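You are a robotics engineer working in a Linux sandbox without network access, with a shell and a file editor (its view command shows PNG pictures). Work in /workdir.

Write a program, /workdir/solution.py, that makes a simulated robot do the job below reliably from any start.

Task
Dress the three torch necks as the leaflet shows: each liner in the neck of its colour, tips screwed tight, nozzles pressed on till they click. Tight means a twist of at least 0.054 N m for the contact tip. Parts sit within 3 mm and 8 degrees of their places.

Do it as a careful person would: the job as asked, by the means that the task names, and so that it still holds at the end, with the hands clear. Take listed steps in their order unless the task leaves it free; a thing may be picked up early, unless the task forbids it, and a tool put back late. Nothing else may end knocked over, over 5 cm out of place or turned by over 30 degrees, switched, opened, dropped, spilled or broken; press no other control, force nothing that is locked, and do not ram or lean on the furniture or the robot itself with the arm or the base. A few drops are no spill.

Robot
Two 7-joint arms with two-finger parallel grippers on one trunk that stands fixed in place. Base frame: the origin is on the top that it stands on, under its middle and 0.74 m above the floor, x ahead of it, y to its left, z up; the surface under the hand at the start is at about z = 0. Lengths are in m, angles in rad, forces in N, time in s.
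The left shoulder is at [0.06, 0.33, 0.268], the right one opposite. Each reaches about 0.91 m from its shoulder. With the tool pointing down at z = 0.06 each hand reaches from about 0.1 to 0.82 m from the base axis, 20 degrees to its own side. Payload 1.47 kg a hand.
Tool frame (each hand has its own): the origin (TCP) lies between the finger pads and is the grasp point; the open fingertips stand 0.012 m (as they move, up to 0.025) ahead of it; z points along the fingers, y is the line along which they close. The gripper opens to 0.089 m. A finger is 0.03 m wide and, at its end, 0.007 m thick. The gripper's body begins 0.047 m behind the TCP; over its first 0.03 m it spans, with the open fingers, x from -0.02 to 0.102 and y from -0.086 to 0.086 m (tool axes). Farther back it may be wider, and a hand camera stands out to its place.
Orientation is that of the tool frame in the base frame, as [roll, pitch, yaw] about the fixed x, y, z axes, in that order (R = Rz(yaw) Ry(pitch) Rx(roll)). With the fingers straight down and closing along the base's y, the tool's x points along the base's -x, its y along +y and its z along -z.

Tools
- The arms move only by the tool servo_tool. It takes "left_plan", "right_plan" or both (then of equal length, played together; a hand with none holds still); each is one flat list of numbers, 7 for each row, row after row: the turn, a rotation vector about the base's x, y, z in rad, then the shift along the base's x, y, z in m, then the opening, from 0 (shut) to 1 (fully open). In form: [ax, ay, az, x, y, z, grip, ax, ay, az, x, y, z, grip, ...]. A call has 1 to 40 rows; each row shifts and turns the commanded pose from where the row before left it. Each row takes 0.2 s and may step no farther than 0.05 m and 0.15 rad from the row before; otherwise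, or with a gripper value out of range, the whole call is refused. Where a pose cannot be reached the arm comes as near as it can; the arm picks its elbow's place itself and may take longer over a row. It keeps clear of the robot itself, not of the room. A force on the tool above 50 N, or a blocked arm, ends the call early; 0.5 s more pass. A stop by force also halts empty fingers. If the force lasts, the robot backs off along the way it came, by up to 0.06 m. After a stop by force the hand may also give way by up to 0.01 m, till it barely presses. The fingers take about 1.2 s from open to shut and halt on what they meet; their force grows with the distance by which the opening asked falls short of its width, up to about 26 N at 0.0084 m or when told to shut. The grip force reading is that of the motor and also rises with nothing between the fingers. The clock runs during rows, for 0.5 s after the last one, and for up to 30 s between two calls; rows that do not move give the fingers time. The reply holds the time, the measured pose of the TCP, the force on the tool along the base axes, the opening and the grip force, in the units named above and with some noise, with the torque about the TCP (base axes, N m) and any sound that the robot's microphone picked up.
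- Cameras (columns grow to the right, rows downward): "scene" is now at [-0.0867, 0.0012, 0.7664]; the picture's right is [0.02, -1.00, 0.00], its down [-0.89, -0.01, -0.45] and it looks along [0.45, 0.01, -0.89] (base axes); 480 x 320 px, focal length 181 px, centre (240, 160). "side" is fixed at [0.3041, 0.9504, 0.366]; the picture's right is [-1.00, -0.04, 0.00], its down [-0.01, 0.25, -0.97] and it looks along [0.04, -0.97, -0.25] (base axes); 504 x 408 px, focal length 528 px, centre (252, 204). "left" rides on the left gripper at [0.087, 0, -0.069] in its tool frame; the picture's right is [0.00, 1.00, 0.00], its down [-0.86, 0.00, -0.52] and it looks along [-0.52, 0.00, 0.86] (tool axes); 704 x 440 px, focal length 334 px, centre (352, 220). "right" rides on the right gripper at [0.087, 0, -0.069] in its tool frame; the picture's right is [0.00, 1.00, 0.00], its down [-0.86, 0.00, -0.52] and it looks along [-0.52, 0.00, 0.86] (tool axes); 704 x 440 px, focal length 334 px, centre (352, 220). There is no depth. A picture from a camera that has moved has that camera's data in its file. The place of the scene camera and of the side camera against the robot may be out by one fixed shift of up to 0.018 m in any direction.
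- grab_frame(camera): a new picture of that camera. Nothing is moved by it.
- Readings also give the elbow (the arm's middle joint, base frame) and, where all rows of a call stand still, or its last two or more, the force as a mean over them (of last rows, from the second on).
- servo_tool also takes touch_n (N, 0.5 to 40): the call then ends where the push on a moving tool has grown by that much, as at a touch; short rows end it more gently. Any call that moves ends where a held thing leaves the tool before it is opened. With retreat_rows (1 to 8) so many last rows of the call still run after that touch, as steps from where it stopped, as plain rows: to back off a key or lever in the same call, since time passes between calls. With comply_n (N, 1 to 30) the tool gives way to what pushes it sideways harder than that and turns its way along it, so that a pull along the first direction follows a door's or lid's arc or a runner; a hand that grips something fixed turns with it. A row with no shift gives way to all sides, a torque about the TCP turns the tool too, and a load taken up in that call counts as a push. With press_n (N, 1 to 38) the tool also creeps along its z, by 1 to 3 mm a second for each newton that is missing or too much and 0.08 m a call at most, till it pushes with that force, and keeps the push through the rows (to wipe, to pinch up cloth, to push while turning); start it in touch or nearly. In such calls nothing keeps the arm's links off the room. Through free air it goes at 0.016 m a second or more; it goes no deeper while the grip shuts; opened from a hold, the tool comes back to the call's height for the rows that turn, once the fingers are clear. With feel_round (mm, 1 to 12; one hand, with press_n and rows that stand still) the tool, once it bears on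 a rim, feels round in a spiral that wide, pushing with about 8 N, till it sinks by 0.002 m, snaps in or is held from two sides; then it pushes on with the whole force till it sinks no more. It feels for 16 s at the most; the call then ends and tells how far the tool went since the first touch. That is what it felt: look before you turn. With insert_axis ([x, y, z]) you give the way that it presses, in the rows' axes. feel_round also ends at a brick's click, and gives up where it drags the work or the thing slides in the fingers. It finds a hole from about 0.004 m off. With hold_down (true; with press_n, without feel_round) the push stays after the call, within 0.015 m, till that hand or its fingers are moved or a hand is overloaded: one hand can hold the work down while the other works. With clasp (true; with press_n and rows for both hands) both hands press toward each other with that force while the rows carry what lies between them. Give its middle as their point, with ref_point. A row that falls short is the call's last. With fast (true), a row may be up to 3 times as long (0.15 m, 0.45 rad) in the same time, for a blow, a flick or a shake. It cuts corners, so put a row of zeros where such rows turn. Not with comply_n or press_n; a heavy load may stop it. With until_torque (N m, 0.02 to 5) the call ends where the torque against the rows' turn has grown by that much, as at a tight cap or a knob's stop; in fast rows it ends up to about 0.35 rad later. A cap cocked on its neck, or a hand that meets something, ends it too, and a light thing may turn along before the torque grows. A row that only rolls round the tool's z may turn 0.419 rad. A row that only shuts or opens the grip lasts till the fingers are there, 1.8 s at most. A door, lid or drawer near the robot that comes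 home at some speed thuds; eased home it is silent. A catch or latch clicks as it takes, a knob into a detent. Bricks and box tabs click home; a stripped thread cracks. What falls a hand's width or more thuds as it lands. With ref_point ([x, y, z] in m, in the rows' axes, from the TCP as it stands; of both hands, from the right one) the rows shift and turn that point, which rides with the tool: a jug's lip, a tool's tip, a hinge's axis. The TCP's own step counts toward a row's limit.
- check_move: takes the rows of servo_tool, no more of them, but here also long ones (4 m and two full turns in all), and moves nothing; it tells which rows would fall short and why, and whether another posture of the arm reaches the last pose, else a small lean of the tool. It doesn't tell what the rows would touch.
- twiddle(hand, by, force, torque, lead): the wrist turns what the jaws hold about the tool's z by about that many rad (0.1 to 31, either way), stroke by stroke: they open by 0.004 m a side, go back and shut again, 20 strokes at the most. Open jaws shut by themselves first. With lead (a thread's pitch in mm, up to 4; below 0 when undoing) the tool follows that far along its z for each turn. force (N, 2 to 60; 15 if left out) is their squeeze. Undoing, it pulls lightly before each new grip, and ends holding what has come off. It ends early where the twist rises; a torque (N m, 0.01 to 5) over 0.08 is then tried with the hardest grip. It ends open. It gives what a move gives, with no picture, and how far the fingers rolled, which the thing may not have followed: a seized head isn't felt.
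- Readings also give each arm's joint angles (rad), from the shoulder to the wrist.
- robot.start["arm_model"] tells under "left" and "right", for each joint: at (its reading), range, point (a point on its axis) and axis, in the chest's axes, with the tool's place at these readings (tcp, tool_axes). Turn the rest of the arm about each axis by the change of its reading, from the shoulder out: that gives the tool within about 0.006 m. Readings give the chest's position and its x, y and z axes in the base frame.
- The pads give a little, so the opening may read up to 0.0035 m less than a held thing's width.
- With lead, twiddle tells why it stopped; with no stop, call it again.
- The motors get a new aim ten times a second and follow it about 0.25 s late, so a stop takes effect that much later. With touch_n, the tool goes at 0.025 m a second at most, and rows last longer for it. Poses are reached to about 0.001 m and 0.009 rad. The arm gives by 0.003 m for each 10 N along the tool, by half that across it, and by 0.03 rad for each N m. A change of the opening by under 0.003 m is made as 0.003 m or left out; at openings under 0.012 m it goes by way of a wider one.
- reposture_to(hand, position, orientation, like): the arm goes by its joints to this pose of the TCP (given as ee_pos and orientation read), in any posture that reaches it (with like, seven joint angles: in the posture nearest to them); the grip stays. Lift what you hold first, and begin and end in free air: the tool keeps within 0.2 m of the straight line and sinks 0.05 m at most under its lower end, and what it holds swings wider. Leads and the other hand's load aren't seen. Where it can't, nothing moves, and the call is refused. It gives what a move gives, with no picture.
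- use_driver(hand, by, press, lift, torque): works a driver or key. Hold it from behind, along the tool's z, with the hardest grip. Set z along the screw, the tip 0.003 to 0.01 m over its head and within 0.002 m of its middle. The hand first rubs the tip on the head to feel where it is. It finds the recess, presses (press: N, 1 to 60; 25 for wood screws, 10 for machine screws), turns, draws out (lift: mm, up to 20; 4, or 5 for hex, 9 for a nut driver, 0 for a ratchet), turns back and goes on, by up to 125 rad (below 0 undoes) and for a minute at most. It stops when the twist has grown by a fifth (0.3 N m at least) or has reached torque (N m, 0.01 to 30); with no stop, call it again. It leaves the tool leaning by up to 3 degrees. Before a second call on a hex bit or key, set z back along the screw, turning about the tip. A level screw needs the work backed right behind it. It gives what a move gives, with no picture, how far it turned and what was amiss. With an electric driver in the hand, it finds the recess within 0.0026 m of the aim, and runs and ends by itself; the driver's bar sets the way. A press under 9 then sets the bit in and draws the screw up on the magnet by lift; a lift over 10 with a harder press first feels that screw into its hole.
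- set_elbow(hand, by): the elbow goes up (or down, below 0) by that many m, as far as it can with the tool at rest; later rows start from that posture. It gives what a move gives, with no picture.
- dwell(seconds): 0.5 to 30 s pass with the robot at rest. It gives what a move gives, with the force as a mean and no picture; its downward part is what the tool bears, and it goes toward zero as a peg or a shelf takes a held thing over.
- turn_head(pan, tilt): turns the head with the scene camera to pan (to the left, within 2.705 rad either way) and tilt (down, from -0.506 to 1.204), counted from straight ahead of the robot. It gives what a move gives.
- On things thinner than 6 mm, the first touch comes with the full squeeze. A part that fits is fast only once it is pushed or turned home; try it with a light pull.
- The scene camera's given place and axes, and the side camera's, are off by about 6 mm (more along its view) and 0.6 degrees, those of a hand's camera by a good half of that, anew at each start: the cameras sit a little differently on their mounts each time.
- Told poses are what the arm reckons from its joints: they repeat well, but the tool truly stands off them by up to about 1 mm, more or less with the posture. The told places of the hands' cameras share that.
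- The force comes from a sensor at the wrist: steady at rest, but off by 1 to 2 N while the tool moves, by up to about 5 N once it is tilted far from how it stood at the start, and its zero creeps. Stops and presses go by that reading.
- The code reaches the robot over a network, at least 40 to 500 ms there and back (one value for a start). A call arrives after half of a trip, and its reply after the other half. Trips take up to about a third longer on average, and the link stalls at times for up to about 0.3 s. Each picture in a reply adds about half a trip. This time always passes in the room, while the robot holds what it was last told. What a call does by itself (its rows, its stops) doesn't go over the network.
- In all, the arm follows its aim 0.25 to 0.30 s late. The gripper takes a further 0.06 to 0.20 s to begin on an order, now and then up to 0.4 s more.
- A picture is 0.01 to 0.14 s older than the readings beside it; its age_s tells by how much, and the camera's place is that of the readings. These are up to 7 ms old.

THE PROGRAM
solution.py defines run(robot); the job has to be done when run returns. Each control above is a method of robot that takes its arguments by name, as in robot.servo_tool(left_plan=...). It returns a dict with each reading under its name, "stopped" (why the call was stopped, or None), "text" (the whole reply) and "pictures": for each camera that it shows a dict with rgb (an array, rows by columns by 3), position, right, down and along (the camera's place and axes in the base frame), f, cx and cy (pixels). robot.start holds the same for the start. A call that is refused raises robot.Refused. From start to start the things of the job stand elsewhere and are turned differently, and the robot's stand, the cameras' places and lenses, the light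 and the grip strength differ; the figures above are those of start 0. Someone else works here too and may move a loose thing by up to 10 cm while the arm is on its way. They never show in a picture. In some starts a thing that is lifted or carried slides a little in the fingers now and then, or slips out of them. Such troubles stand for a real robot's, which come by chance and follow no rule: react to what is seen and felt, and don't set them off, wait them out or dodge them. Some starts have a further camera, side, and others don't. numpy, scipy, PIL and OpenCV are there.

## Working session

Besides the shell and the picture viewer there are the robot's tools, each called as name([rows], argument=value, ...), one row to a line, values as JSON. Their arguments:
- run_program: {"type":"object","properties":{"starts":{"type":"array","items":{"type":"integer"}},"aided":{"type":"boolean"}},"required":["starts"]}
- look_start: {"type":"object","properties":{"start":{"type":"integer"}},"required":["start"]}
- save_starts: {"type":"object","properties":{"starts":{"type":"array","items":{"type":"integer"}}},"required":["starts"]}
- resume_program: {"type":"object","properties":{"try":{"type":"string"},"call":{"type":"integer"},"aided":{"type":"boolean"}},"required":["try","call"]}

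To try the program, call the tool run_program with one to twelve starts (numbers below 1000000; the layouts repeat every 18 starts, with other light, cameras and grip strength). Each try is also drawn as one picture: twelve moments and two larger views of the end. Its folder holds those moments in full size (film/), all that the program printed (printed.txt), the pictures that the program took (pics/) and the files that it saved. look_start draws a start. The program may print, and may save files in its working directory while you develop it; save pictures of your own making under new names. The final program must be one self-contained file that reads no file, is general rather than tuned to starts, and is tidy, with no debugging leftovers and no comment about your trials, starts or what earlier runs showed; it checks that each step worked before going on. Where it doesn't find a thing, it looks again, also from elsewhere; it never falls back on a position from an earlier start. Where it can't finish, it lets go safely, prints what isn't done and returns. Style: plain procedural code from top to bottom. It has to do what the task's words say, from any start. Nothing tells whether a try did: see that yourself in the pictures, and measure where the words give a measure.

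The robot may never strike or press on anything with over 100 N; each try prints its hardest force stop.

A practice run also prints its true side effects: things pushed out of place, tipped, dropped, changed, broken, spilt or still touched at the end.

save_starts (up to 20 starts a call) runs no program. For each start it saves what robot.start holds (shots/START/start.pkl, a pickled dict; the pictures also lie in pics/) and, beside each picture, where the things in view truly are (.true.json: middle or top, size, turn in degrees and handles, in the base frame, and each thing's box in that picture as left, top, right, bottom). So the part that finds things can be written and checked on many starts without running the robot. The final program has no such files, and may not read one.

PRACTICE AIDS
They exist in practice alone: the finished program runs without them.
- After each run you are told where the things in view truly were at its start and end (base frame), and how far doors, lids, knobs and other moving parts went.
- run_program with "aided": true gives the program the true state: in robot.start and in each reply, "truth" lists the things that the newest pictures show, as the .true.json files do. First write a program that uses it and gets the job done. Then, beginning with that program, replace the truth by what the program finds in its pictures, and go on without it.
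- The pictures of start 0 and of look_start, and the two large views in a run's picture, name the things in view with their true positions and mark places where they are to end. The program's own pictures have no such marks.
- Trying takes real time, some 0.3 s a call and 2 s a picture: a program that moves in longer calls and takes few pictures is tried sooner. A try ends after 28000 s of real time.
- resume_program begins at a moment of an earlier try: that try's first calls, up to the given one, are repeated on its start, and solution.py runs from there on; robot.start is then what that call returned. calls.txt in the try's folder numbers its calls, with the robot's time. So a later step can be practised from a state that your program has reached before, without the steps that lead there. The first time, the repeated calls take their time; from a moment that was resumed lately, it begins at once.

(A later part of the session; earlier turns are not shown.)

run_program(starts=[47,19,27,54,57,58,59,60,66,67,68,69], aided=true)

```text
start 47: the program ran to its end; ended at 1726 s after 783 calls; force stops 0; side effects: none; picture: runs/024_start47/film.png
truly, at the start (base frame, m): blue wire liner middle [0.355, 0.15, 0.029], turned -90.0 degrees; insulator ring middle [0.225, -0.1, 0.006], turned 30.0 degrees; gas diffuser middle [0.371, -0.035, 0.007], turned -62.0 degrees; red wire liner middle [0.355, 0.1, 0.029], turned -90.0 degrees; insulator ring middle [0.253, 0.148, 0.006], turned -92.0 degrees; gas diffuser middle [0.213, -0.02, 0.007], turned 180.0 degrees; yellow wire liner middle [0.355, 0.2, 0.029], turned -90.0 degrees; insulator ring middle [0.146, 0.122, 0.006], turned 11.0 degrees; gas diffuser middle [0.297, 0.257, 0.007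], turned -144.0 degrees; contact tip middle [0.371, 0.036, 0.006], turned -77.0 degrees; plated nozzle middle [0.023, -0.245, 0.013], turned 156.0 degrees; contact tip middle [0.343, -0.302, 0.006], turned 20.0 degrees; plated nozzle middle [0.215, -0.275, 0.013], turned -42.0 degrees; contact tip middle [0.206, -0.489, 0.006], turned 121.0 degrees; plated nozzle middle [0.211, -0.193, 0.013], turned -158.0 degrees; leaflet middle [0.545, -0.024, 0.133], turned -76.0 degrees
truly, at the end (base frame, m): blue wire liner middle [0.291, -0.014, 0.117], turned 160.0 degrees; insulator ring middle [0.29, -0.185, 0.098], turned 37.0 degrees; gas diffuser middle [0.29, -0.185, 0.111], turned 109.0 degrees; red wire liner middle [0.289, -0.1, 0.117], turned -70.0 degrees; insulator ring middle [0.29, -0.015, 0.098], turned 49.0 degrees; gas diffuser middle [0.29, -0.1, 0.111], turned -173.0 degrees; yellow wire liner middle [0.29, -0.185, 0.117], turned -127.0 degrees; insulator ring middle [0.29, -0.1, 0.098], turned -14.0 degrees; gas diffuser middle [0.29, -0.015, 0.111], turned -19.0 degrees; contact tip middle [0.29, -0.185, 0.137], turned 106.0 degrees; plated nozzle middle [0.29, -0.185, 0.131], turned 104.0 degrees; contact tip middle [0.29, -0.1, 0.137], turned -116.0 degrees; plated nozzle middle [0.29, -0.1, 0.131], turned -83.0 degrees; contact tip middle [0.29, -0.015, 0.137], turned 104.0 degrees; plated nozzle middle [0.29, -0.015, 0.131], turned -110.0 degrees
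the tip isn't as it was seen before; trying again
All three necks are dressed.

start 19: the program ran to its end; ended at 1693 s after 811 calls; force stops 0; side effects: none; picture: runs/024_start19/film.png
truly, at the start (base frame, m): blue wire liner middle [0.305, 0.15, 0.029], turned -90.0 degrees; insulator ring middle [0.399, 0.249, 0.006], turned -96.0 degrees; gas diffuser middle [0.128, 0.197, 0.007], turned -66.0 degrees; red wire liner middle [0.305, 0.1, 0.029], turned -90.0 degrees; insulator ring middle [0.253, 0.199, 0.006], turned 57.0 degrees; gas diffuser middle [0.321, -0.117, 0.007], turned -143.0 degrees; yellow wire liner middle [0.305, 0.2, 0.029], turned -90.0 degrees; insulator ring middle [0.035, -0.106, 0.006], turned 149.0 degrees; gas diffuser middle [0.138, -0.032, 0.007], turned 3.0 degrees; contact tip middle [0.332, -0.397, 0.006], turned 102.0 degrees; plated nozzle middle [0.227, -0.305, 0.013], turned -169.0 degrees; contact tip middle [0.32, -0.311, 0.006], turned 142.0 degrees; plated nozzle middle [0.354, -0.224, 0.013], turned -179.0 degrees; contact tip middle [0.236, -0.36, 0.006], turned -123.0 degrees; plated nozzle middle [0.152, -0.303, 0.013], turned -91.0 degrees; leaflet middle [0.478, -0.127, 0.133], turned -86.0 degrees
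truly, at the end (base frame, m): blue wire liner middle [0.24, -0.015, 0.117], turned 126.0 degrees; insulator ring middle [0.241, -0.015, 0.098], turned -118.0 degrees; gas diffuser middle [0.24, -0.1, 0.111], turned 106.0 degrees; red wire liner middle [0.24, -0.1, 0.117], turned -100.0 degrees; insulator ring middle [0.24, -0.1, 0.098], turned -136.0 degrees; gas diffuser middle [0.24, -0.185, 0.111], turned -153.0 degrees; yellow wire liner middle [0.24, -0.185, 0.117], turned -156.0 degrees; insulator ring middle [0.24, -0.185, 0.098], turned -15.0 degrees; gas diffuser middle [0.24, -0.015, 0.111], turned 26.0 degrees; contact tip middle [0.24, -0.1, 0.137], turned 104.0 degrees; plated nozzle middle [0.24, -0.1, 0.131], turned -98.0 degrees; contact tip middle [0.24, -0.015, 0.137], turned 102.0 degrees; plated nozzle middle [0.24, -0.015, 0.131], turned 109.0 degrees; contact tip middle [0.24, -0.185, 0.137], turned -89.0 degrees; plated nozzle middle [0.24, -0.185, 0.131], turned -119.0 degrees
the right arm fell short; trying again
the nozzle isn't as it was seen before; trying again
All three necks are dressed.

start 27: the program ran to its end; ended at 1889 s after 864 calls; force stops 0; side effects: none; picture: runs/024_start27/film.png
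truly, at the start (base frame, m): blue wire liner middle [0.405, 0.2, 0.029], turned -90.0 degrees; insulator ring middle [0.459, 0.074, 0.006], turned -49.0 degrees; gas diffuser middle [0.433, 0.006, 0.007], turned -79.0 degrees; red wire liner middle [0.405, 0.15, 0.029], turned -90.0 degrees; insulator ring middle [0.496, 0.314, 0.006], turned -64.0 degrees; gas diffuser middle [0.342, 0.24, 0.007], turned 115.0 degrees; yellow wire liner middle [0.405, 0.25, 0.029], turned -90.0 degrees; insulator ring middle [0.303, 0.379, 0.006], turned -98.0 degrees; gas diffuser middle [0.339, 0.133, 0.007], turned -133.0 degrees; contact tip middle [0.193, -0.337, 0.006], turned 70.0 degrees; plated nozzle middle [0.381, -0.496, 0.013], turned -165.0 degrees; contact tip middle [0.434, -0.24, 0.006], turned -28.0 degrees; plated nozzle middle [0.224, -0.012, 0.013], turned 87.0 degrees; contact tip middle [0.273, -0.032, 0.006], turned -20.0 degrees; plated nozzle middle [0.305, -0.316, 0.013], turned -34.0 degrees; leaflet middle [0.626, -0.074, 0.133], turned -90.0 degrees
truly, at the end (base frame, m): blue wire liner middle [0.339, 0.036, 0.117], turned 103.0 degrees; insulator ring middle [0.34, 0.035, 0.098], turned -77.0 degrees; gas diffuser middle [0.34, -0.135, 0.111], turned 105.0 degrees; red wire liner middle [0.34, -0.05, 0.117], turned -108.0 degrees; insulator ring middle [0.34, -0.05, 0.098], turned -114.0 degrees; gas diffuser middle [0.34, -0.05, 0.111], turned 73.0 degrees; yellow wire liner middle [0.34, -0.135, 0.117], turned -144.0 degrees; insulator ring middle [0.34, -0.135, 0.098], turned -177.0 degrees; gas diffuser middle [0.34, 0.035, 0.111], turned -141.0 degrees; contact tip middle [0.34, -0.135, 0.137], turned 28.0 degrees; plated nozzle middle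 [0.34, -0.05, 0.131], turned -73.0 degrees; contact tip middle [0.34, -0.05, 0.137], turned -76.0 degrees; plated nozzle middle [0.34, 0.035, 0.131], turned 77.0 degrees; contact tip middle [0.34, 0.035, 0.137], turned 120.0 degrees; plated nozzle middle [0.34, -0.135, 0.131], turned 83.0 degrees
the blue liner can't be got at; trying again
the blue liner can't be got at; trying again
the blue liner can't be got at; trying again
the diffuser left the fingers; trying again
the tip left the fingers; trying again
the tip isn't to be seen on the blue neck
All three necks are dressed.

start 54: the program ran to its end; ended at 1430 s after 737 calls; force stops 0; side effects: none; picture: runs/024_start54/film.png
truly, at the start (base frame, m): blue wire liner middle [0.405, 0.3, 0.029], turned -90.0 degrees; insulator ring middle [0.471, -0.028, 0.006], turned 171.0 degrees; gas diffuser middle [0.512, 0.34, 0.007], turned 4.0 degrees; red wire liner middle [0.405, 0.25, 0.029], turned -90.0 degrees; insulator ring middle [0.235, 0.213, 0.006], turned 19.0 degrees; gas diffuser middle [0.465, 0.307, 0.007], turned 158.0 degrees; yellow wire liner middle [0.405, 0.35, 0.029], turned -90.0 degrees; insulator ring middle [0.254, 0.375, 0.006], turned 44.0 degrees; gas diffuser middle [0.474, 0.145, 0.007], turned 175.0 degrees; contact tip middle [0.183, 0.0, 0.006], turned -104.0 degrees; plated nozzle middle [0.361, -0.248, 0.013], turned 172.0 degrees; contact tip middle [0.261, -0.163, 0.006], turned 114.0 degrees; plated nozzle middle [0.109, -0.22, 0.013], turned -59.0 degrees; contact tip middle [0.18, -0.356, 0.006], turned -160.0 degrees; plated nozzle middle [0.293, 0.012, 0.013], turned 71.0 degrees; leaflet middle [0.614, 0.065, 0.133], turned -87.0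 degrees
truly, at the end (base frame, m): blue wire liner middle [0.34, 0.136, 0.117], turned 106.0 degrees; insulator ring middle [0.34, 0.135, 0.098], turned 172.0 degrees; gas diffuser middle [0.34, -0.035, 0.111], turned -64.0 degrees; red wire liner middle [0.34, 0.05, 0.117], turned -80.0 degrees; insulator ring middle [0.34, 0.05, 0.098], turned 175.0 degrees; gas diffuser middle [0.34, 0.05, 0.111], turned 105.0 degrees; yellow wire liner middle [0.339, -0.035, 0.117], turned -137.0 degrees; insulator ring middle [0.34, -0.035, 0.098], turned -139.0 degrees; gas diffuser middle [0.34, 0.135, 0.111], turned 151.0 degrees; contact tip middle [0.34, 0.05, 0.137], turned 98.0 degrees; plated nozzle middle [0.341, 0.135, 0.131], turned 94.0 degrees; contact tip middle [0.34, 0.135, 0.137], turned -93.0 degrees; plated nozzle middle [0.34, 0.05, 0.131], turned 79.0 degrees; contact tip middle [0.34, -0.035, 0.137], turned 104.0 degrees; plated nozzle middle [0.34, -0.035, 0.131], turned 118.0 degrees
the ring isn't as it was seen before; trying again
All three necks are dressed.

start 57: the program ran to its end; ended at 1420 s after 774 calls; force stops 0; side effects: none; picture: runs/024_start57/film.png
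truly, at the start (base frame, m): blue wire liner middle [0.405, 0.2, 0.029], turned -90.0 degrees; insulator ring middle [0.341, 0.164, 0.006], turned -113.0 degrees; gas diffuser middle [0.152, 0.36, 0.007], turned 75.0 degrees; red wire liner middle [0.405, 0.15, 0.029], turned -90.0 degrees; insulator ring middle [0.222, -0.077, 0.006], turned 162.0 degrees; gas diffuser middle [0.195, 0.007, 0.007], turned -133.0 degrees; yellow wire liner middle [0.405, 0.25, 0.029], turned -90.0 degrees; insulator ring middle [0.348, 0.299, 0.006], turned 113.0 degrees; gas diffuser middle [0.172, 0.305, 0.007], turned 117.0 degrees; contact tip middle [0.439, 0.028, 0.006], turned 2.0 degrees; plated nozzle middle [0.106, -0.158, 0.013], turned 6.0 degrees; contact tip middle [0.214, -0.293, 0.006], turned -45.0 degrees; plated nozzle middle [0.457, -0.128, 0.013], turned 109.0 degrees; contact tip middle [0.242, -0.16, 0.006], turned -170.0 degrees; plated nozzle middle [0.426, -0.245, 0.013], turned -23.0 degrees; leaflet middle [0.622, -0.075, 0.133], turned -81.0 degrees
truly, at the end (base frame, m): insulator ring middle [0.34, -0.05, 0.098], turned -128.0 degrees; gas diffuser middle [0.34, -0.134, 0.111], turned -132.0 degrees; insulator ring middle [0.34, 0.035, 0.098], turned -180.0 degrees; gas diffuser middle [0.34, 0.035, 0.111], turned -128.0 degrees; insulator ring middle [0.34, -0.135, 0.098], turned 58.0 degrees; gas diffuser middle [0.34, -0.05, 0.111], turned -38.0 degrees; contact tip middle [0.34, -0.05, 0.137], turned -78.0 degrees; plated nozzle middle [0.34, -0.135, 0.131], turned 77.0 degrees; contact tip middle [0.34, -0.135, 0.137], turned -77.0 degrees; plated nozzle middle [0.34, -0.05, 0.131], turned -82.0 degrees; contact tip middle [0.34, 0.035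, 0.137], turned 91.0 degrees; plated nozzle middle [0.341, 0.035, 0.131], turned -89.0 degrees
the fingers missed the tip; trying again
All three necks are dressed.

start 58: the program ran to its end; ended at 1617 s after 728 calls; force stops 1, the hardest at 50 N; side effects: none; picture: runs/024_start58/film.png
truly, at the start (base frame, m): blue wire liner middle [0.305, 0.25, 0.029], turned -90.0 degrees; insulator ring middle [0.243, 0.178, 0.006], turned -11.0 degrees; gas diffuser middle [0.329, 0.065, 0.007], turned 32.0 degrees; red wire liner middle [0.305, 0.2, 0.029], turned -90.0 degrees; insulator ring middle [0.097, 0.07, 0.006], turned -75.0 degrees; gas diffuser middle [0.101, 0.202, 0.007], turned -28.0 degrees; yellow wire liner middle [0.305, 0.3, 0.029], turned -90.0 degrees; insulator ring middle [0.174, 0.055, 0.006], turned -98.0 degrees; gas diffuser middle [0.244, 0.224, 0.007], turned 72.0 degrees; contact tip middle [0.185, -0.212, 0.006], turned -167.0 degrees; plated nozzle middle [0.393, -0.383, 0.013], turned 155.0 degrees; contact tip middle [0.369, -0.208, 0.006], turned 164.0 degrees; plated nozzle middle [0.249, -0.319, 0.013], turned 27.0 degrees; contact tip middle [0.342, 0.013, 0.006], turned -43.0 degrees; plated nozzle middle [0.087, -0.074, 0.013], turned 174.0 degrees; leaflet middle [0.525, -0.084, 0.133], turned -93.0 degrees
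truly, at the end (base frame, m): blue wire liner middle [0.239, 0.086, 0.117], turned -33.0 degrees; insulator ring middle [0.24, 0.085, 0.098], turned 98.0 degrees; gas diffuser middle [0.24, 0.0, 0.111], turned -145.0 degrees; red wire liner middle [0.24, 0.0, 0.117], turned -75.0 degrees; insulator ring middle [0.24, 0.0, 0.098], turned -86.0 degrees; gas diffuser middle [0.24, -0.085, 0.111], turned 155.0 degrees; yellow wire liner middle [0.24, -0.085, 0.117], turned 43.0 degrees; insulator ring middle [0.24, -0.086, 0.098], turned -91.0 degrees; gas diffuser middle [0.24, 0.085, 0.111], turned 64.0 degrees; contact tip middle [0.24, 0.0, 0.137], turned -126.0 degrees; plated nozzle middle [0.241, -0.001, 0.132], turned 102.0 degrees; contact tip middle [0.24, 0.085, 0.137], turned 93.0 degrees; plated nozzle middle [0.24, -0.085, 0.131], turned 89.0 degrees; contact tip middle [0.24, -0.085, 0.137], turned 108.0 degrees; plated nozzle middle [0.24, 0.085, 0.131], turned -100.0 degrees
the left arm fell short; trying again
All three necks are dressed.

start 59: the program ran to its end; ended at 1511 s after 818 calls; force stops 0; side effects: none; picture: runs/024_start59/film.png
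truly, at the start (base frame, m): blue wire liner middle [0.405, 0.2, 0.029], turned -90.0 degrees; insulator ring middle [0.238, 0.081, 0.006], turned -75.0 degrees; gas diffuser middle [0.441, -0.072, 0.007], turned 140.0 degrees; red wire liner middle [0.405, 0.15, 0.029], turned -90.0 degrees; insulator ring middle [0.242, 0.194, 0.006], turned 43.0 degrees; gas diffuser middle [0.146, 0.017, 0.007], turned -83.0 degrees; yellow wire liner middle [0.405, 0.25, 0.029], turned -90.0 degrees; insulator ring middle [0.091, 0.102, 0.006], turned -151.0 degrees; gas diffuser middle [0.2, 0.305, 0.007], turned -90.0 degrees; contact tip middle [0.203, -0.038, 0.006], turned 50.0 degrees; plated nozzle middle [0.201, -0.443, 0.013], turned 41.0 degrees; contact tip middle [0.175, -0.204, 0.006], turned -122.0 degrees; plated nozzle middle [0.249, -0.249, 0.013], turned -125.0 degrees; contact tip middle [0.201, -0.101, 0.006], turned 162.0 degrees; plated nozzle middle [0.339, -0.303, 0.013], turned 70.0 degrees; leaflet middle [0.591, 0.026, 0.133], turned -92.0 degrees
truly, at the end (base frame, m): blue wire liner middle [0.34, 0.035, 0.117], turned 177.0 degrees; insulator ring middle [0.34, -0.135, 0.098], turned -38.0 degrees; gas diffuser middle [0.34, -0.05, 0.111], turned -163.0 degrees; red wire liner middle [0.34, -0.05, 0.117], turned -114.0 degrees; insulator ring middle [0.339, 0.035, 0.098], turned -175.0 degrees; gas diffuser middle [0.34, 0.035, 0.111], turned -124.0 degrees; yellow wire liner middle [0.339, -0.135, 0.117], turned 151.0 degrees; insulator ring middle [0.34, -0.05, 0.098], turned -163.0 degrees; gas diffuser middle [0.34, -0.135, 0.111], turned 75.0 degrees; contact tip middle [0.34, 0.035, 0.137], turned 68.0 degrees; plated nozzle middle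 [0.34, -0.05, 0.131], turned -93.0 degrees; contact tip middle [0.34, -0.135, 0.137], turned 79.0 degrees; plated nozzle middle [0.341, -0.136, 0.131], turned 105.0 degrees; contact tip middle [0.34, -0.05, 0.137], turned 82.0 degrees; plated nozzle middle [0.34, 0.035, 0.131], turned -75.0 degrees
the yellow liner left the fingers; trying again
the ring left the fingers; trying again
the ring isn't to be seen on the blue neck
the tip isn't as it was seen before; trying again
the nozzle left the fingers; trying again
All three necks are dressed.

start 60: the program ran to its end; ended at 1516 s after 731 calls; force stops 0; side effects: none; picture: runs/024_start60/film.png
truly, at the start (base frame, m): blue wire liner middle [0.355, 0.15, 0.029], turned -90.0 degrees; insulator ring middle [0.468, 0.062, 0.006], turned -154.0 degrees; gas diffuser middle [0.111, -0.095, 0.007], turned 91.0 degrees; red wire liner middle [0.355, 0.1, 0.029], turned -90.0 degrees; insulator ring middle [0.172, 0.021, 0.006], turned -93.0 degrees; gas diffuser middle [0.185, -0.142, 0.007], turned 151.0 degrees; yellow wire liner middle [0.355, 0.2, 0.029], turned -90.0 degrees; insulator ring middle [0.453, 0.206, 0.006], turned 178.0 degrees; gas diffuser middle [0.414, 0.004, 0.007], turned -90.0 degrees; contact tip middle [0.221, -0.374, 0.006], turned -16.0 degrees; plated nozzle middle [0.399, -0.282, 0.013], turned -158.0 degrees; contact tip middle [0.401, -0.101, 0.006], turned -30.0 degrees; plated nozzle middle [0.183, -0.184, 0.013], turned 1.0 degrees; contact tip middle [0.421, -0.382, 0.006], turned 141.0 degrees; plated nozzle middle [0.114, -0.411, 0.013], turned -161.0 degrees; leaflet middle [0.571, -0.199, 0.133], turned -90.0 degrees
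truly, at the end (base frame, m): blue wire liner middle [0.29, -0.015, 0.117], turned 129.0 degrees; insulator ring middle [0.29, -0.015, 0.098], turned 121.0 degrees; gas diffuser middle [0.29, -0.1, 0.111], turned -35.0 degrees; red wire liner middle [0.29, -0.1, 0.117], turned -107.0 degrees; insulator ring middle [0.29, -0.185, 0.098], turned 9.0 degrees; gas diffuser middle [0.289, -0.185, 0.111], turned 68.0 degrees; yellow wire liner middle [0.29, -0.185, 0.117], turned -125.0 degrees; insulator ring middle [0.29, -0.1, 0.098], turned 161.0 degrees; gas diffuser middle [0.29, -0.015, 0.111], turned -83.0 degrees; contact tip middle [0.29, -0.185, 0.137], turned -22.0 degrees; plated nozzle middle [0.29, -0.1, 0.131], turned -93.0 degrees; contact tip middle [0.29, -0.015, 0.137], turned 94.0 degrees; plated nozzle middle [0.29, -0.015, 0.131], turned -99.0 degrees; contact tip middle [0.29, -0.1, 0.137], turned 82.0 degrees; plated nozzle middle [0.29, -0.185, 0.131], turned 13.0 degrees
the ring isn't as it was seen before; trying again
the ring isn't as it was seen before; trying again
the tip left the fingers; trying again
the nozzle left the fingers; trying again
All three necks are dressed.

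start 66: the program ran to its end; ended at 1511 s after 770 calls; force stops 0; side effects: none; picture: runs/024_start66/film.png
truly, at the start (base frame, m): blue wire liner middle [0.405, 0.2, 0.029], turned -90.0 degrees; insulator ring middle [0.26, 0.32, 0.006], turned 167.0 degrees; gas diffuser middle [0.434, 0.304, 0.007], turned 118.0 degrees; red wire liner middle [0.405, 0.15, 0.029], turned -90.0 degrees; insulator ring middle [0.483, 0.273, 0.006], turned -75.0 degrees; gas diffuser middle [0.457, -0.105, 0.007], turned -70.0 degrees; yellow wire liner middle [0.405, 0.25, 0.029], turned -90.0 degrees; insulator ring middle [0.445, 0.068, 0.006], turned -165.0 degrees; gas diffuser middle [0.294, -0.015, 0.007], turned 66.0 degrees; contact tip middle [0.217, -0.152, 0.006], turned -91.0 degrees; plated nozzle middle [0.229, -0.258, 0.013], turned 143.0 degrees; contact tip middle [0.436, -0.367, 0.006], turned 69.0 degrees; plated nozzle middle [0.2, -0.078, 0.013], turned -165.0 degrees; contact tip middle [0.447, -0.153, 0.006], turned -121.0 degrees; plated nozzle middle [0.356, -0.245, 0.013], turned 12.0 degrees; leaflet middle [0.616, -0.042, 0.133], turned -100.0 degrees
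truly, at the end (base frame, m): blue wire liner middle [0.339, 0.035, 0.117], turned 99.0 degrees; insulator ring middle [0.34, -0.05, 0.098], turned -137.0 degrees; gas diffuser middle [0.34, 0.035, 0.111], turned -130.0 degrees; red wire liner middle [0.34, -0.05, 0.117], turned -105.0 degrees; insulator ring middle [0.34, -0.134, 0.098], turned -104.0 degrees; gas diffuser middle [0.34, -0.05, 0.111], turned 40.0 degrees; yellow wire liner middle [0.34, -0.135, 0.117], turned -139.0 degrees; insulator ring middle [0.34, 0.035, 0.098], turned 156.0 degrees; gas diffuser middle [0.34, -0.135, 0.111], turned 42.0 degrees; contact tip middle [0.34, -0.05, 0.137], turned 93.0 degrees; plated nozzle middle [0.34, -0.135, 0.131], turned -64.0 degrees; contact tip middle [0.34, -0.135, 0.137], turned -72.0 degrees; plated nozzle middle [0.34, -0.05, 0.131], turned -100.0 degrees; contact tip middle [0.34, 0.035, 0.137], turned -82.0 degrees; plated nozzle middle [0.34, 0.035, 0.131], turned 87.0 degrees
the ring left the fingers; trying again
the ring isn't to be seen on the red neck
the fingers missed the nozzle; trying again
All three necks are dressed.

start 67: the program ran to its end; ended at 1567 s after 735 calls; force stops 0; side effects: none; picture: runs/024_start67/film.png
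truly, at the start (base frame, m): blue wire liner middle [0.355, 0.2, 0.029], turned -90.0 degrees; insulator ring middle [0.422, 0.161, 0.006], turned -129.0 degrees; gas diffuser middle [0.09, 0.004, 0.007], turned 157.0 degrees; red wire liner middle [0.355, 0.15, 0.029], turned -90.0 degrees; insulator ring middle [0.536, 0.247, 0.006], turned 33.0 degrees; gas diffuser middle [0.329, 0.379, 0.007], turned 10.0 degrees; yellow wire liner middle [0.355, 0.25, 0.029], turned -90.0 degrees; insulator ring middle [0.146, 0.029, 0.006], turned -73.0 degrees; gas diffuser middle [0.228, 0.104, 0.007], turned -4.0 degrees; contact tip middle [0.166, -0.075, 0.006], turned -20.0 degrees; plated nozzle middle [0.252, -0.029, 0.013], turned -91.0 degrees; contact tip middle [0.249, -0.099, 0.006], turned 88.0 degrees; plated nozzle middle [0.414, -0.451, 0.013], turned 40.0 degrees; contact tip middle [0.062, -0.146, 0.006], turned 30.0 degrees; plated nozzle middle [0.196, -0.16, 0.013], turned -10.0 degrees; leaflet middle [0.577, -0.089, 0.133], turned -90.0 degrees
truly, at the end (base frame, m): blue wire liner middle [0.29, 0.035, 0.117], turned 101.0 degrees; insulator ring middle [0.29, 0.035, 0.098], turned -163.0 degrees; gas diffuser middle [0.29, -0.135, 0.111], turned -61.0 degrees; insulator ring middle [0.29, -0.135, 0.098], turned -10.0 degrees; gas diffuser middle [0.29, -0.05, 0.111], turned 152.0 degrees; yellow wire liner middle [0.29, -0.135, 0.117], turned -137.0 degrees; insulator ring middle [0.29, -0.05, 0.098], turned -57.0 degrees; gas diffuser middle [0.29, 0.035, 0.111], turned 155.0 degrees; contact tip middle [0.29, 0.035, 0.137], turned -103.0 degrees; plated nozzle middle [0.29, -0.135, 0.131], turned 34.0 degrees; contact tip middle [0.29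, -0.135, 0.137], turned -101.0 degrees; plated nozzle middle [0.29, -0.05, 0.131], turned 98.0 degrees; contact tip middle [0.29, -0.05, 0.137], turned -93.0 degrees; plated nozzle middle [0.29, 0.035, 0.131], turned -93.0 degrees
All three necks are dressed.

start 68: the program ran to its end; ended at 1838 s after 786 calls; force stops 0; side effects: none; picture: runs/024_start68/film.png
truly, at the start (base frame, m): blue wire liner middle [0.355, 0.2, 0.029], turned -90.0 degrees; insulator ring middle [0.389, -0.184, 0.006], turned -63.0 degrees; gas diffuser middle [0.067, 0.128, 0.007], turned 63.0 degrees; red wire liner middle [0.355, 0.15, 0.029], turned -90.0 degrees; insulator ring middle [0.395, -0.128, 0.006], turned -123.0 degrees; gas diffuser middle [0.14, 0.063, 0.007], turned 136.0 degrees; yellow wire liner middle [0.355, 0.25, 0.029], turned -90.0 degrees; insulator ring middle [0.209, 0.233, 0.006], turned 178.0 degrees; gas diffuser middle [0.221, 0.276, 0.007], turned 67.0 degrees; contact tip middle [0.257, 0.144, 0.006], turned 53.0 degrees; plated nozzle middle [0.161, -0.016, 0.013], turned 127.0 degrees; contact tip middle [0.38, -0.259, 0.006], turned -180.0 degrees; plated nozzle middle [0.368, -0.065, 0.013], turned -81.0 degrees; contact tip middle [0.321, -0.285, 0.006], turned 99.0 degrees; plated nozzle middle [0.414, -0.405, 0.013], turned -178.0 degrees; leaflet middle [0.569, -0.001, 0.133], turned -100.0 degrees
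truly, at the end (base frame, m): blue wire liner middle [0.29, 0.035, 0.117], turned 84.0 degrees; insulator ring middle [0.289, -0.05, 0.098], turned -54.0 degrees; gas diffuser middle [0.29, -0.05, 0.111], turned 53.0 degrees; red wire liner middle [0.29, -0.05, 0.117], turned 142.0 degrees; insulator ring middle [0.29, 0.035, 0.098], turned -14.0 degrees; gas diffuser middle [0.29, 0.035, 0.111], turned 137.0 degrees; yellow wire liner middle [0.29, -0.135, 0.117], turned -134.0 degrees; insulator ring middle [0.29, -0.135, 0.098], turned -83.0 degrees; gas diffuser middle [0.29, -0.135, 0.111], turned -119.0 degrees; contact tip middle [0.29, 0.035, 0.137], turned -80.0 degrees; plated nozzle middle [0.29, -0.135, 0.131], turned 115.0 degrees; contact tip middle [0.29, -0.135, 0.137], turned 104.0 degrees; plated nozzle middle [0.29, -0.05, 0.131], turned 34.0 degrees; contact tip middle [0.29, -0.05, 0.137], turned 126.0 degrees; plated nozzle middle [0.29, 0.035, 0.131], turned 89.0 degrees
the red liner left the fingers; trying again
the nozzle left the fingers; trying again
All three necks are dressed.

start 69: the program ran to its end; ended at 1477 s after 699 calls; force stops 0; side effects: none; picture: runs/024_start69/film.png
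truly, at the start (base frame, m): blue wire liner middle [0.405, 0.1, 0.029], turned -90.0 degrees; insulator ring middle [0.095, 0.123, 0.006], turned -145.0 degrees; gas diffuser middle [0.213, -0.137, 0.007], turned 89.0 degrees; red wire liner middle [0.405, 0.05, 0.029], turned -90.0 degrees; insulator ring middle [0.341, 0.051, 0.006], turned -69.0 degrees; gas diffuser middle [0.443, -0.139, 0.007], turned -109.0 degrees; yellow wire liner middle [0.405, 0.15, 0.029], turned -90.0 degrees; insulator ring middle [0.264, -0.155, 0.006], turned 50.0 degrees; gas diffuser middle [0.352, 0.201, 0.007], turned -155.0 degrees; contact tip middle [0.181, -0.241, 0.006], turned 168.0 degrees; plated nozzle middle [0.259, -0.406, 0.013], turned 16.0 degrees; contact tip middle [0.194, -0.188, 0.006], turned 33.0 degrees; plated nozzle middle [0.156, -0.108, 0.013], turned 50.0 degrees; contact tip middle [0.329, -0.355, 0.006], turned 17.0 degrees; plated nozzle middle [0.403, -0.519, 0.013], turned 0.0 degrees; leaflet middle [0.617, -0.212, 0.133], turned -99.0 degrees
truly, at the end (base frame, m): blue wire liner middle [0.34, -0.065, 0.117], turned 134.0 degrees; insulator ring middle [0.34, -0.15, 0.098], turned -19.0 degrees; gas diffuser middle [0.34, -0.15, 0.111], turned 50.0 degrees; red wire liner middle [0.34, -0.15, 0.117], turned -106.0 degrees; insulator ring middle [0.34, -0.064, 0.098], turned -73.0 degrees; gas diffuser middle [0.34, -0.235, 0.111], turned 64.0 degrees; yellow wire liner middle [0.34, -0.235, 0.117], turned -126.0 degrees; insulator ring middle [0.34, -0.235, 0.098], turned 27.0 degrees; gas diffuser middle [0.34, -0.065, 0.111], turned -3.0 degrees; contact tip middle [0.34, -0.235, 0.137], turned 39.0 degrees; plated nozzle middle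 [0.34, -0.235, 0.131], turned 84.0 degrees; contact tip middle [0.34, -0.15, 0.137], turned 81.0 degrees; plated nozzle middle [0.341, -0.065, 0.131], turned 75.0 degrees; contact tip middle [0.34, -0.065, 0.137], turned 102.0 degrees; plated nozzle middle [0.34, -0.15, 0.131], turned 96.0 degrees
All three necks are dressed.
```

```bash
cd /workdir; cat dev/lg.sh; grep -n -i 'leant\|force on the tool exceeded\|above 50\|blocked' runs/024_*/log.txt | cut -c1-330; echo; grep -n -B28 -A25 '!!!' runs/024_start58/log.txt | cut -c1-300
```

```text
#!/bin/bash
# lg.sh run [from-pattern] : condensed log
f=$(ls -d /workdir/runs/$1* | head -1)/log.txt
sed 's/  */ /g; s/array//g; s/ Tz [-0-9.]*//' $f | awk -v p="${2:-.}" '$0~p{f=1} f' | grep -vE ' pic |^(left|right)_|^chest|^head' | cut -c1-${3:-220}

575-   lowered to [239.9   0.9 120.2] | truth d=[ 0.1 -0.9 19.8] tilt 0 yaw -104.0 z [0.121, 0.158]
576-  435 servo r 911.5 [240.1  -0.1 160.2] F [-0.8, -1.9, 4.9] Tz 0.01 w 0.0119 {'press_n': 6} e [0.1 0.1 0. ] [0. 0. 0.]  
577-  436 servo r 913.4 [240.   -0.2 160.1] F [0.4, 0.1, 0.4] Tz 0.01 w 0.0244  e [-0.1 -0.1 -0.1] [0. 0. 0.]  
578-finish right tip red
579-  437 servo r 915.3 [239.8   0.  213.3] F [0.1, 0.3, -0.1] Tz 0.01 w 0.0244  e [-0.3  0.1 -2. ] [ 2. -0. -0.]  
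580-  438 pic left
581-  439 pic right
582-   lift 0.7 | truth d=[-0.5 -1.7  3.4] tilt 0 yaw -104.0 z [0.121, 0.158]
583-screw_tight right red 0.0006833579651816848
584-  440 servo r 918.9 [240.9   1.1 186.5] F [0.3, 0.2, 0.0] Tz 0.02 w 0.0244 {'touch_n': 6} e [ 0.7 -0.2 -0.2] [-2.  0. -0.]  
585-  441 servo r 921.0 [241.1   1.  159.8] F [0.3, 0.2, -0.2] Tz 0.02 w 0.0244 {'touch_n': 6} e [ 0.9 -0.3 -0.7] [-2.  0. -0.]  
586-  442 twidd r 992.9 [240.4   0.3 156.7] F [0.2, 0.1, 0.1] Tz 0.01 w 0.0195 {'torque': 0.09} e [ 0.2 -1.  -3.8] [ -15.    9. 3128.]  ['fingers rolled: 19.338', 'strokes: 8', 'stopped: the twist at the wrist rose to the torque asked for']
587-  443 servo r 994.4 [240.4   0.3 156.8] F [0.3, 0.0, 0.0] Tz 0.01 w 0.0297  e [0.  0.  0.1] [0. 0. 0.]  
588-  444 servo r 996.4 [239.3   0.1 215.8] F [0.2, 0.1, 0.1] Tz 0.01 w 0.0297  e [-1.1 -0.2  0.7] [ 2. -0.  0.]  
589-  445 pic left
590-  446 pic right
591-   lift 0.6 | truth d=[-0.5 -1.7  0.4] tilt 0 yaw -126.0 z [0.118, 0.155]
592-===== tip yellow after call 446 cpu 96 wall 1084
593-pick tip
594-   plan tip [341.  13.] ('shift', 'right', 6.4, 'tilt 0')
595-  447 repos l 1003.1 [399.1 -52.9 324.8] F [-1.0, 0.6, -0.4] Tz 0.1 w 0.0888  e [0.3 0.  0.1] [ 4. -5.  0.]  
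596-  448 repos l 1005.4 [301.8 -70.6 467.6] F [-0.9, 0.1, -0.7] Tz 0.07 w 0.0888  e [ 0.8  0.2 -0.7] [-2. -0. -1.]  
597-  449 repos l 1007.6 [378.4 235.3 407.2] F [-0.9, 0.4, -0.6] Tz 0.07 w 0.0888  e [ 0.5  0.4 -0.7] [-0. -1. -2.]  
598-  450 repos l 1009.7 [266.2 470.6 443.8] F [-1.6, 1.0, -0.6] Tz 0.16 w 0.0888  e [ 0.8  0.3 -0.5] [-0. -0.  6.]  
599-  451 reposture_to REFUSED it found no way there; nothing moved
600-  452 servo l 1011.6 [213.  508.7 472.3] F [-1.7, 0.5, -0.8] Tz 0.14 w 0.0888  e [ 0.8 -0.3 -0.9] [-3. -3.  3.]  
601-  453 servo l 1013.9 [163.6 526.8 505.3] F [-1.7, 0.5, -0.9] Tz 0.17 w 0.0888  e [ 0.5 -0.1 -0.6] [-2. -1.  0.]  
602-  454 servo l 1015.4 [139.3 527.5 525.8] F [-1.8, 0.5, -1.1] Tz 0.19 w 0.0888  e [ 14.5  -0.7 -12.6] [-66. -91. -68.] [-1.41  0.01  0.8   1.78 -0.94  2.85  0.82] ["left hand out of reach, approached as far as the arm can: row 3 (row 3: the arm would meet the robot's body; s"]
603:!!! the left arm fell short; trying again
604-make_safe
605-pick tip
606-   plan tip [341.  13.] ('shift', 'right', 6.4, 'tilt 0')
607-  455 repos l 1018.8 [ 76.7 600.5 376.4] F [-1.1, 0.2, -1.1] Tz 0.11 w 0.0888  e [ 0.2  0.1 -0.4] [-2.  2.  3.]  
608-  456 repos l 1020.8 [ 49.5 709.7 339.6] F [-0.3, -0.1, -0.4] Tz 0.02 w 0.0888  e [ 0.5 -0.2 -0.4] [-4.  1. -3.]  
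609-  457 servo r 1022.4 [239.6   0.1 215.3] F [0.3, 0.1, 0.1] Tz 0.01 w 0.0267  e [-0.8 -0.2  0.2] [0. 0. 0.]  
610-  458 repos r 1024.3 [349.6   6.1 190.4] F [0.1, 0.2, 0.1] Tz 0.02 w 0.0267  e [0.7 0.  0.4] [-1.  4. -3.]  
611-  459 repos r 1025.8 [349.2   5.7  81.6] F [0.4, -0.1, 0.0] Tz 0.02 w 0.0267  e [ 0.3 -0.4  0.1] [-5.  4. -1.]  
612-  460 pic right
613-   part tip [342.5  12.6   6.6] yaw -43 rise 0.00 seen 0.69 fit 1.00 | truth d=[-0.5  0.4 -0.6] tilt 91 yaw -43.0 z [0.0, 0.013]
614-   plan tip [342.  13.] ('shift', 'right', 6.3, 'tilt 0')
615-  461 servo r 1029.0 [342.3  12.8  71.4] F [0.1, 0.2, 0.4] Tz 0.01 w 0.0267  e [-0.2  0.2 -0.1] [-1.  1.  2.]  
616-  463 servo r 1032.1 [342.3  12.7  26.4] F [0.5, 0.0, 0.5] Tz 0.01 w 0.0267 {'touch_n': 5} e [-0.2  0.1 -0.1] [-3.  2.  2.]  
617-  464 servo r 1033.8 [342.1  12.5  26.4] F [0.3, 0.2, 0.5] Tz 0.01 w 0.0145  e [-0.4 -0.1 -0.1] [-1.  1.  2.]  
618-  465 servo r 1035.5 [342.4  12.   81.7] F [0.4, 0.3, -0.3] Tz 0.01 w 0.0145  e [-0.1 -0.6  0.2] [-1.  1.  2.]  
619-put_down right
620-  466 repos r 1039.4 [ 330.8 -209.    82.1] F [0.3, 0.1, 0.0] Tz 0.01 w 0.0145  e [0.8 0.8 0.7] [-4. -4.  1.]  
621-  467 servo r 1042.1 [ 330.4 -210.2   38.5] F [0.3, 0.3, 0.0] Tz 0.01 w 0.0145  e [ 0.4 -0.4  0.1] [-4. -4.  1.]  
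622-  468 servo r 1044.5 [ 330.6 -209.7   26.6] F [0.3, 0.2, 0.3] Tz 0.02 w 0.0145 {'touch_n': 3} e [0.6 0.1 3.2] [-4. -4.  1.]  ['stopped in row 8 (right hand): the force on the tool changed by as much as was asked; the commanded pose now l']
623-  469 servo r 1046.0 [ 330.6 -209.7   26.6] F [0.2, 0.4, 0.1] Tz 0.01 w 0.0264  e [ 0.6  0.1 -0. ] [-4. -4.  1.]  
624-  470 servo r 1047.6 [ 329.4 -210.2   82. ] F [0.2, 0.4, 0.1] Tz 0.01 w 0.0264  e [-0.6 -0.4  0.4] [-0. -2.  1.]  
625-  471 pic right
626-   part tip [ 330.7 -209.8    6.6] yaw -90 rise 0.00 seen 0.68 fit 0.44 | truth d=[ 0.3  0.8 -0.6] tilt 91 yaw -91.0 z [0.0, 0.013]
627-pick tip
628-examine
--
916-  709 servo l 1580.4 [240.6 -84.7 161. ] F [-0.7, -0.4, -0.7] Tz 0.02 w 0.0363  e [ 0.   0.1 -0.1] [0. 0. 0.]  
917-finish left nozzle yellow
918-  710 servo l 1582.3 [241.  -84.5 215.6] F [-0.7, -0.3, -0.5] Tz 0.02 w 0.0363  e [ 0.4  0.3 -2.5] [-2.  0.  2.]  
919-  711 pic left
920-  712 pic right
921-   lift 4.5 | truth d=[ 1.2 -1.2  5. ] tilt 2 yaw 89.0 z [0.109, 0.164]
922-push_home left nozzle yellow 0.0044979006866971375
923-  713 servo l 1585.7 [238.8 -84.  198.8] F [-0.7, -0.4, -0.5] Tz 0.02 w 0.0363 {'touch_n': 6} e [-0.4  0.1 -0.8] [ 2. -2.  1.]  
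924-  714 servo l 1587.1 [238.9 -84.  199. ] F [-0.8, -0.3, -0.5] Tz 0.02 w 0.0145  e [-0.3  0.1 -0.6] [ 0. -2.  1.]  
925-  715 servo l 1589.7 [239.2 -84.4 188.1] F [-1.0, -0.2, -0.1] Tz 0.02 w 0.0145 {'touch_n': 3} e [ 0.  -0.3  7. ] [ 0. -2.  1.]  ['stopped in row 8 (left hand): the force on the tool changed by as much as was asked; the commanded pose now li']
926-  716 servo l 1592.6 [239.3 -87.8 182.8] F [-4.5, 4.9, 24.5] Tz 0.05 w 0.0152 {'press_n': 25} e [ 0.1 -3.7 -5.3] [-7. -5.  2.]  ['heard: snap']
927-  717 servo l 1594.3 [238.8 -84.3 198.3] F [-0.7, -0.1, -0.5] Tz 0.02 w 0.0139  e [ -0.5   3.5 -14.5] [4. 2. 0.]  
928-  718 servo l 1596.0 [238.8 -84.  198.1] F [-0.8, -0.1, -0.6] Tz 0.02 w 0.0399  e [ 0.   0.3 -0.2] [6. 2. 0.]  
929-  719 servo l 1597.3 [238.6 -84.1 217.8] F [-0.7, -0.2, -0.7] Tz 0.01 w 0.0399  e [-0.2  0.2 -0.4] [6. 2. 0.]  
930-  720 pic left
931-  721 pic right
932-   lift -0.1 | truth d=[ 0.2 -1.2  0. ] tilt 1 yaw 89.0 z [0.104, 0.158]
933-make_safe
934-  722 repos l 1601.0 [239.3 -84.5 369.9] F [-0.8, -0.4, -0.7] Tz 0.03 w 0.0399  e [-0.1 -0.5 -0.1] [-0.  0. -3.]  
935-  723 repos l 1603.8 [475.7 226.3 362.4] F [-0.7, -0.1, -0.5] Tz 0.02 w 0.0399  e [ 0.4 -0.9  0.6] [ 1.  1. -2.]  
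936-  724 repos l 1606.6 [375.4 582.4 351.6] F [-0.6, -0.1, -0.6] Tz 0.03 w 0.0399  e [ 0.9 -1.2 -0.4] [ 1. -2. -1.]  
937-  725 repos l 1609.3 [ 50.4 709.6 339.9] F [-0.5, -0.3, -0.6] Tz 0.02 w 0.0399  e [ 1.4 -0.3 -0.1] [ 0. -2.  0.]  
938-make_safe
939-  726 repos r 1611.4 [ 421.6 -368.1  261.3] F [0.5, 0.4, 0.7] Tz 0.05 w 0.0888  e [-0.4 -0.6 -0.1] [-0. -1. -1.]  
940-  727 repos r 1614.0 [ 305.2 -610.3  296.5] F [0.4, 0.5, 0.7] Tz 0.02 w 0.0888  e [1.1 0.4 0.5] [ 1.  0. -2.]  
941-  728 repos r 1616.6 [  50.5 -710.   339.6] F [0.5, 0.5, 0.4] Tz 0.0 w 0.0888  e [ 1.3 -0.2 -0.4] [-4.  2. -0.]  
942-make_safe
943-make_safe
944:!!! All three necks are dressed.
945-cpu 138 wall 1715
```

```bash
cd /workdir; grep -h -o "\['.*" runs/024_*/log.txt | sed 's/[-0-9.]\+/N/g' | sort | uniq -c | sort -rn | cut -c1-260; grep -n -i 'force\|stop' runs/024_start58/calls.txt | grep -v touch | head; cat runs/024_start58/printed.txt
```

```text
     49 ['stopped in row N (left hand): the force on the tool changed by as much as was asked; the commanded pose now l']
     39 ['stopped in row N (right hand): the force on the tool changed by as much as was asked; the commanded pose now ']
     36 ['fingers rolled: N', 'strokes: N', 'stopped: the twist at the wrist rose to the torque asked for']
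     33 ['heard: snap']
     29 ['stopped in row N (left hand): the force on the tool changed by as much as was asked; the commanded pose now li']
     23 ['stopped in row N (right hand): the force on the tool changed by as much as was asked; the commanded pose now l']
     15 ['the left tool went since the first touch: [N, N, N]', 'stopped in row N (left hand): it sank and bears again, or is held from two sides; the commanded pose is now th']
     15 ['fingers rolled: N', 'strokes: N']
      6 ['the right tool went since the first touch: [N, N, N]', 'stopped in row N (right hand): it sank and bears again, or is held from two sides; the commanded pose is now t']
      6 ['stopped in row N (left hand): the held thing left the tool; the commanded pose is now the measured one']
      2 ['the left tool went since the first touch: [N, N, N]', 'heard: snap', 'stopped in row N (left hand): it sank and bears again, or is held from two sides; the commanded pose is now th']
      2 ['stopped in row N (right hand): the held thing left the tool; the commanded pose is now the measured one']
      2 ['heard: thud', 'stopped (right hand): the held thing left the tool; the commanded pose is now the measured one']
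      1 ['the left tool went since the first touch: [N, N, N]']
      1 ['right hand out of reach, approached as far as the arm can: row N (row N: joint N at its end (N is at the shoul']
      1 ['heard: thud, thud', 'stopped (left hand): the held thing left the tool; the commanded pose is now the measured one']
      1 ['heard: thud', 'stopped (left hand): the held thing left the tool; the commanded pose is now the measured one']
      1 ['heard: snap', 'stopped in row N (left hand): the force on the tool passed its limit at N N (the readings are from after the ']
the left arm fell short; trying again
All three necks are dressed.
```

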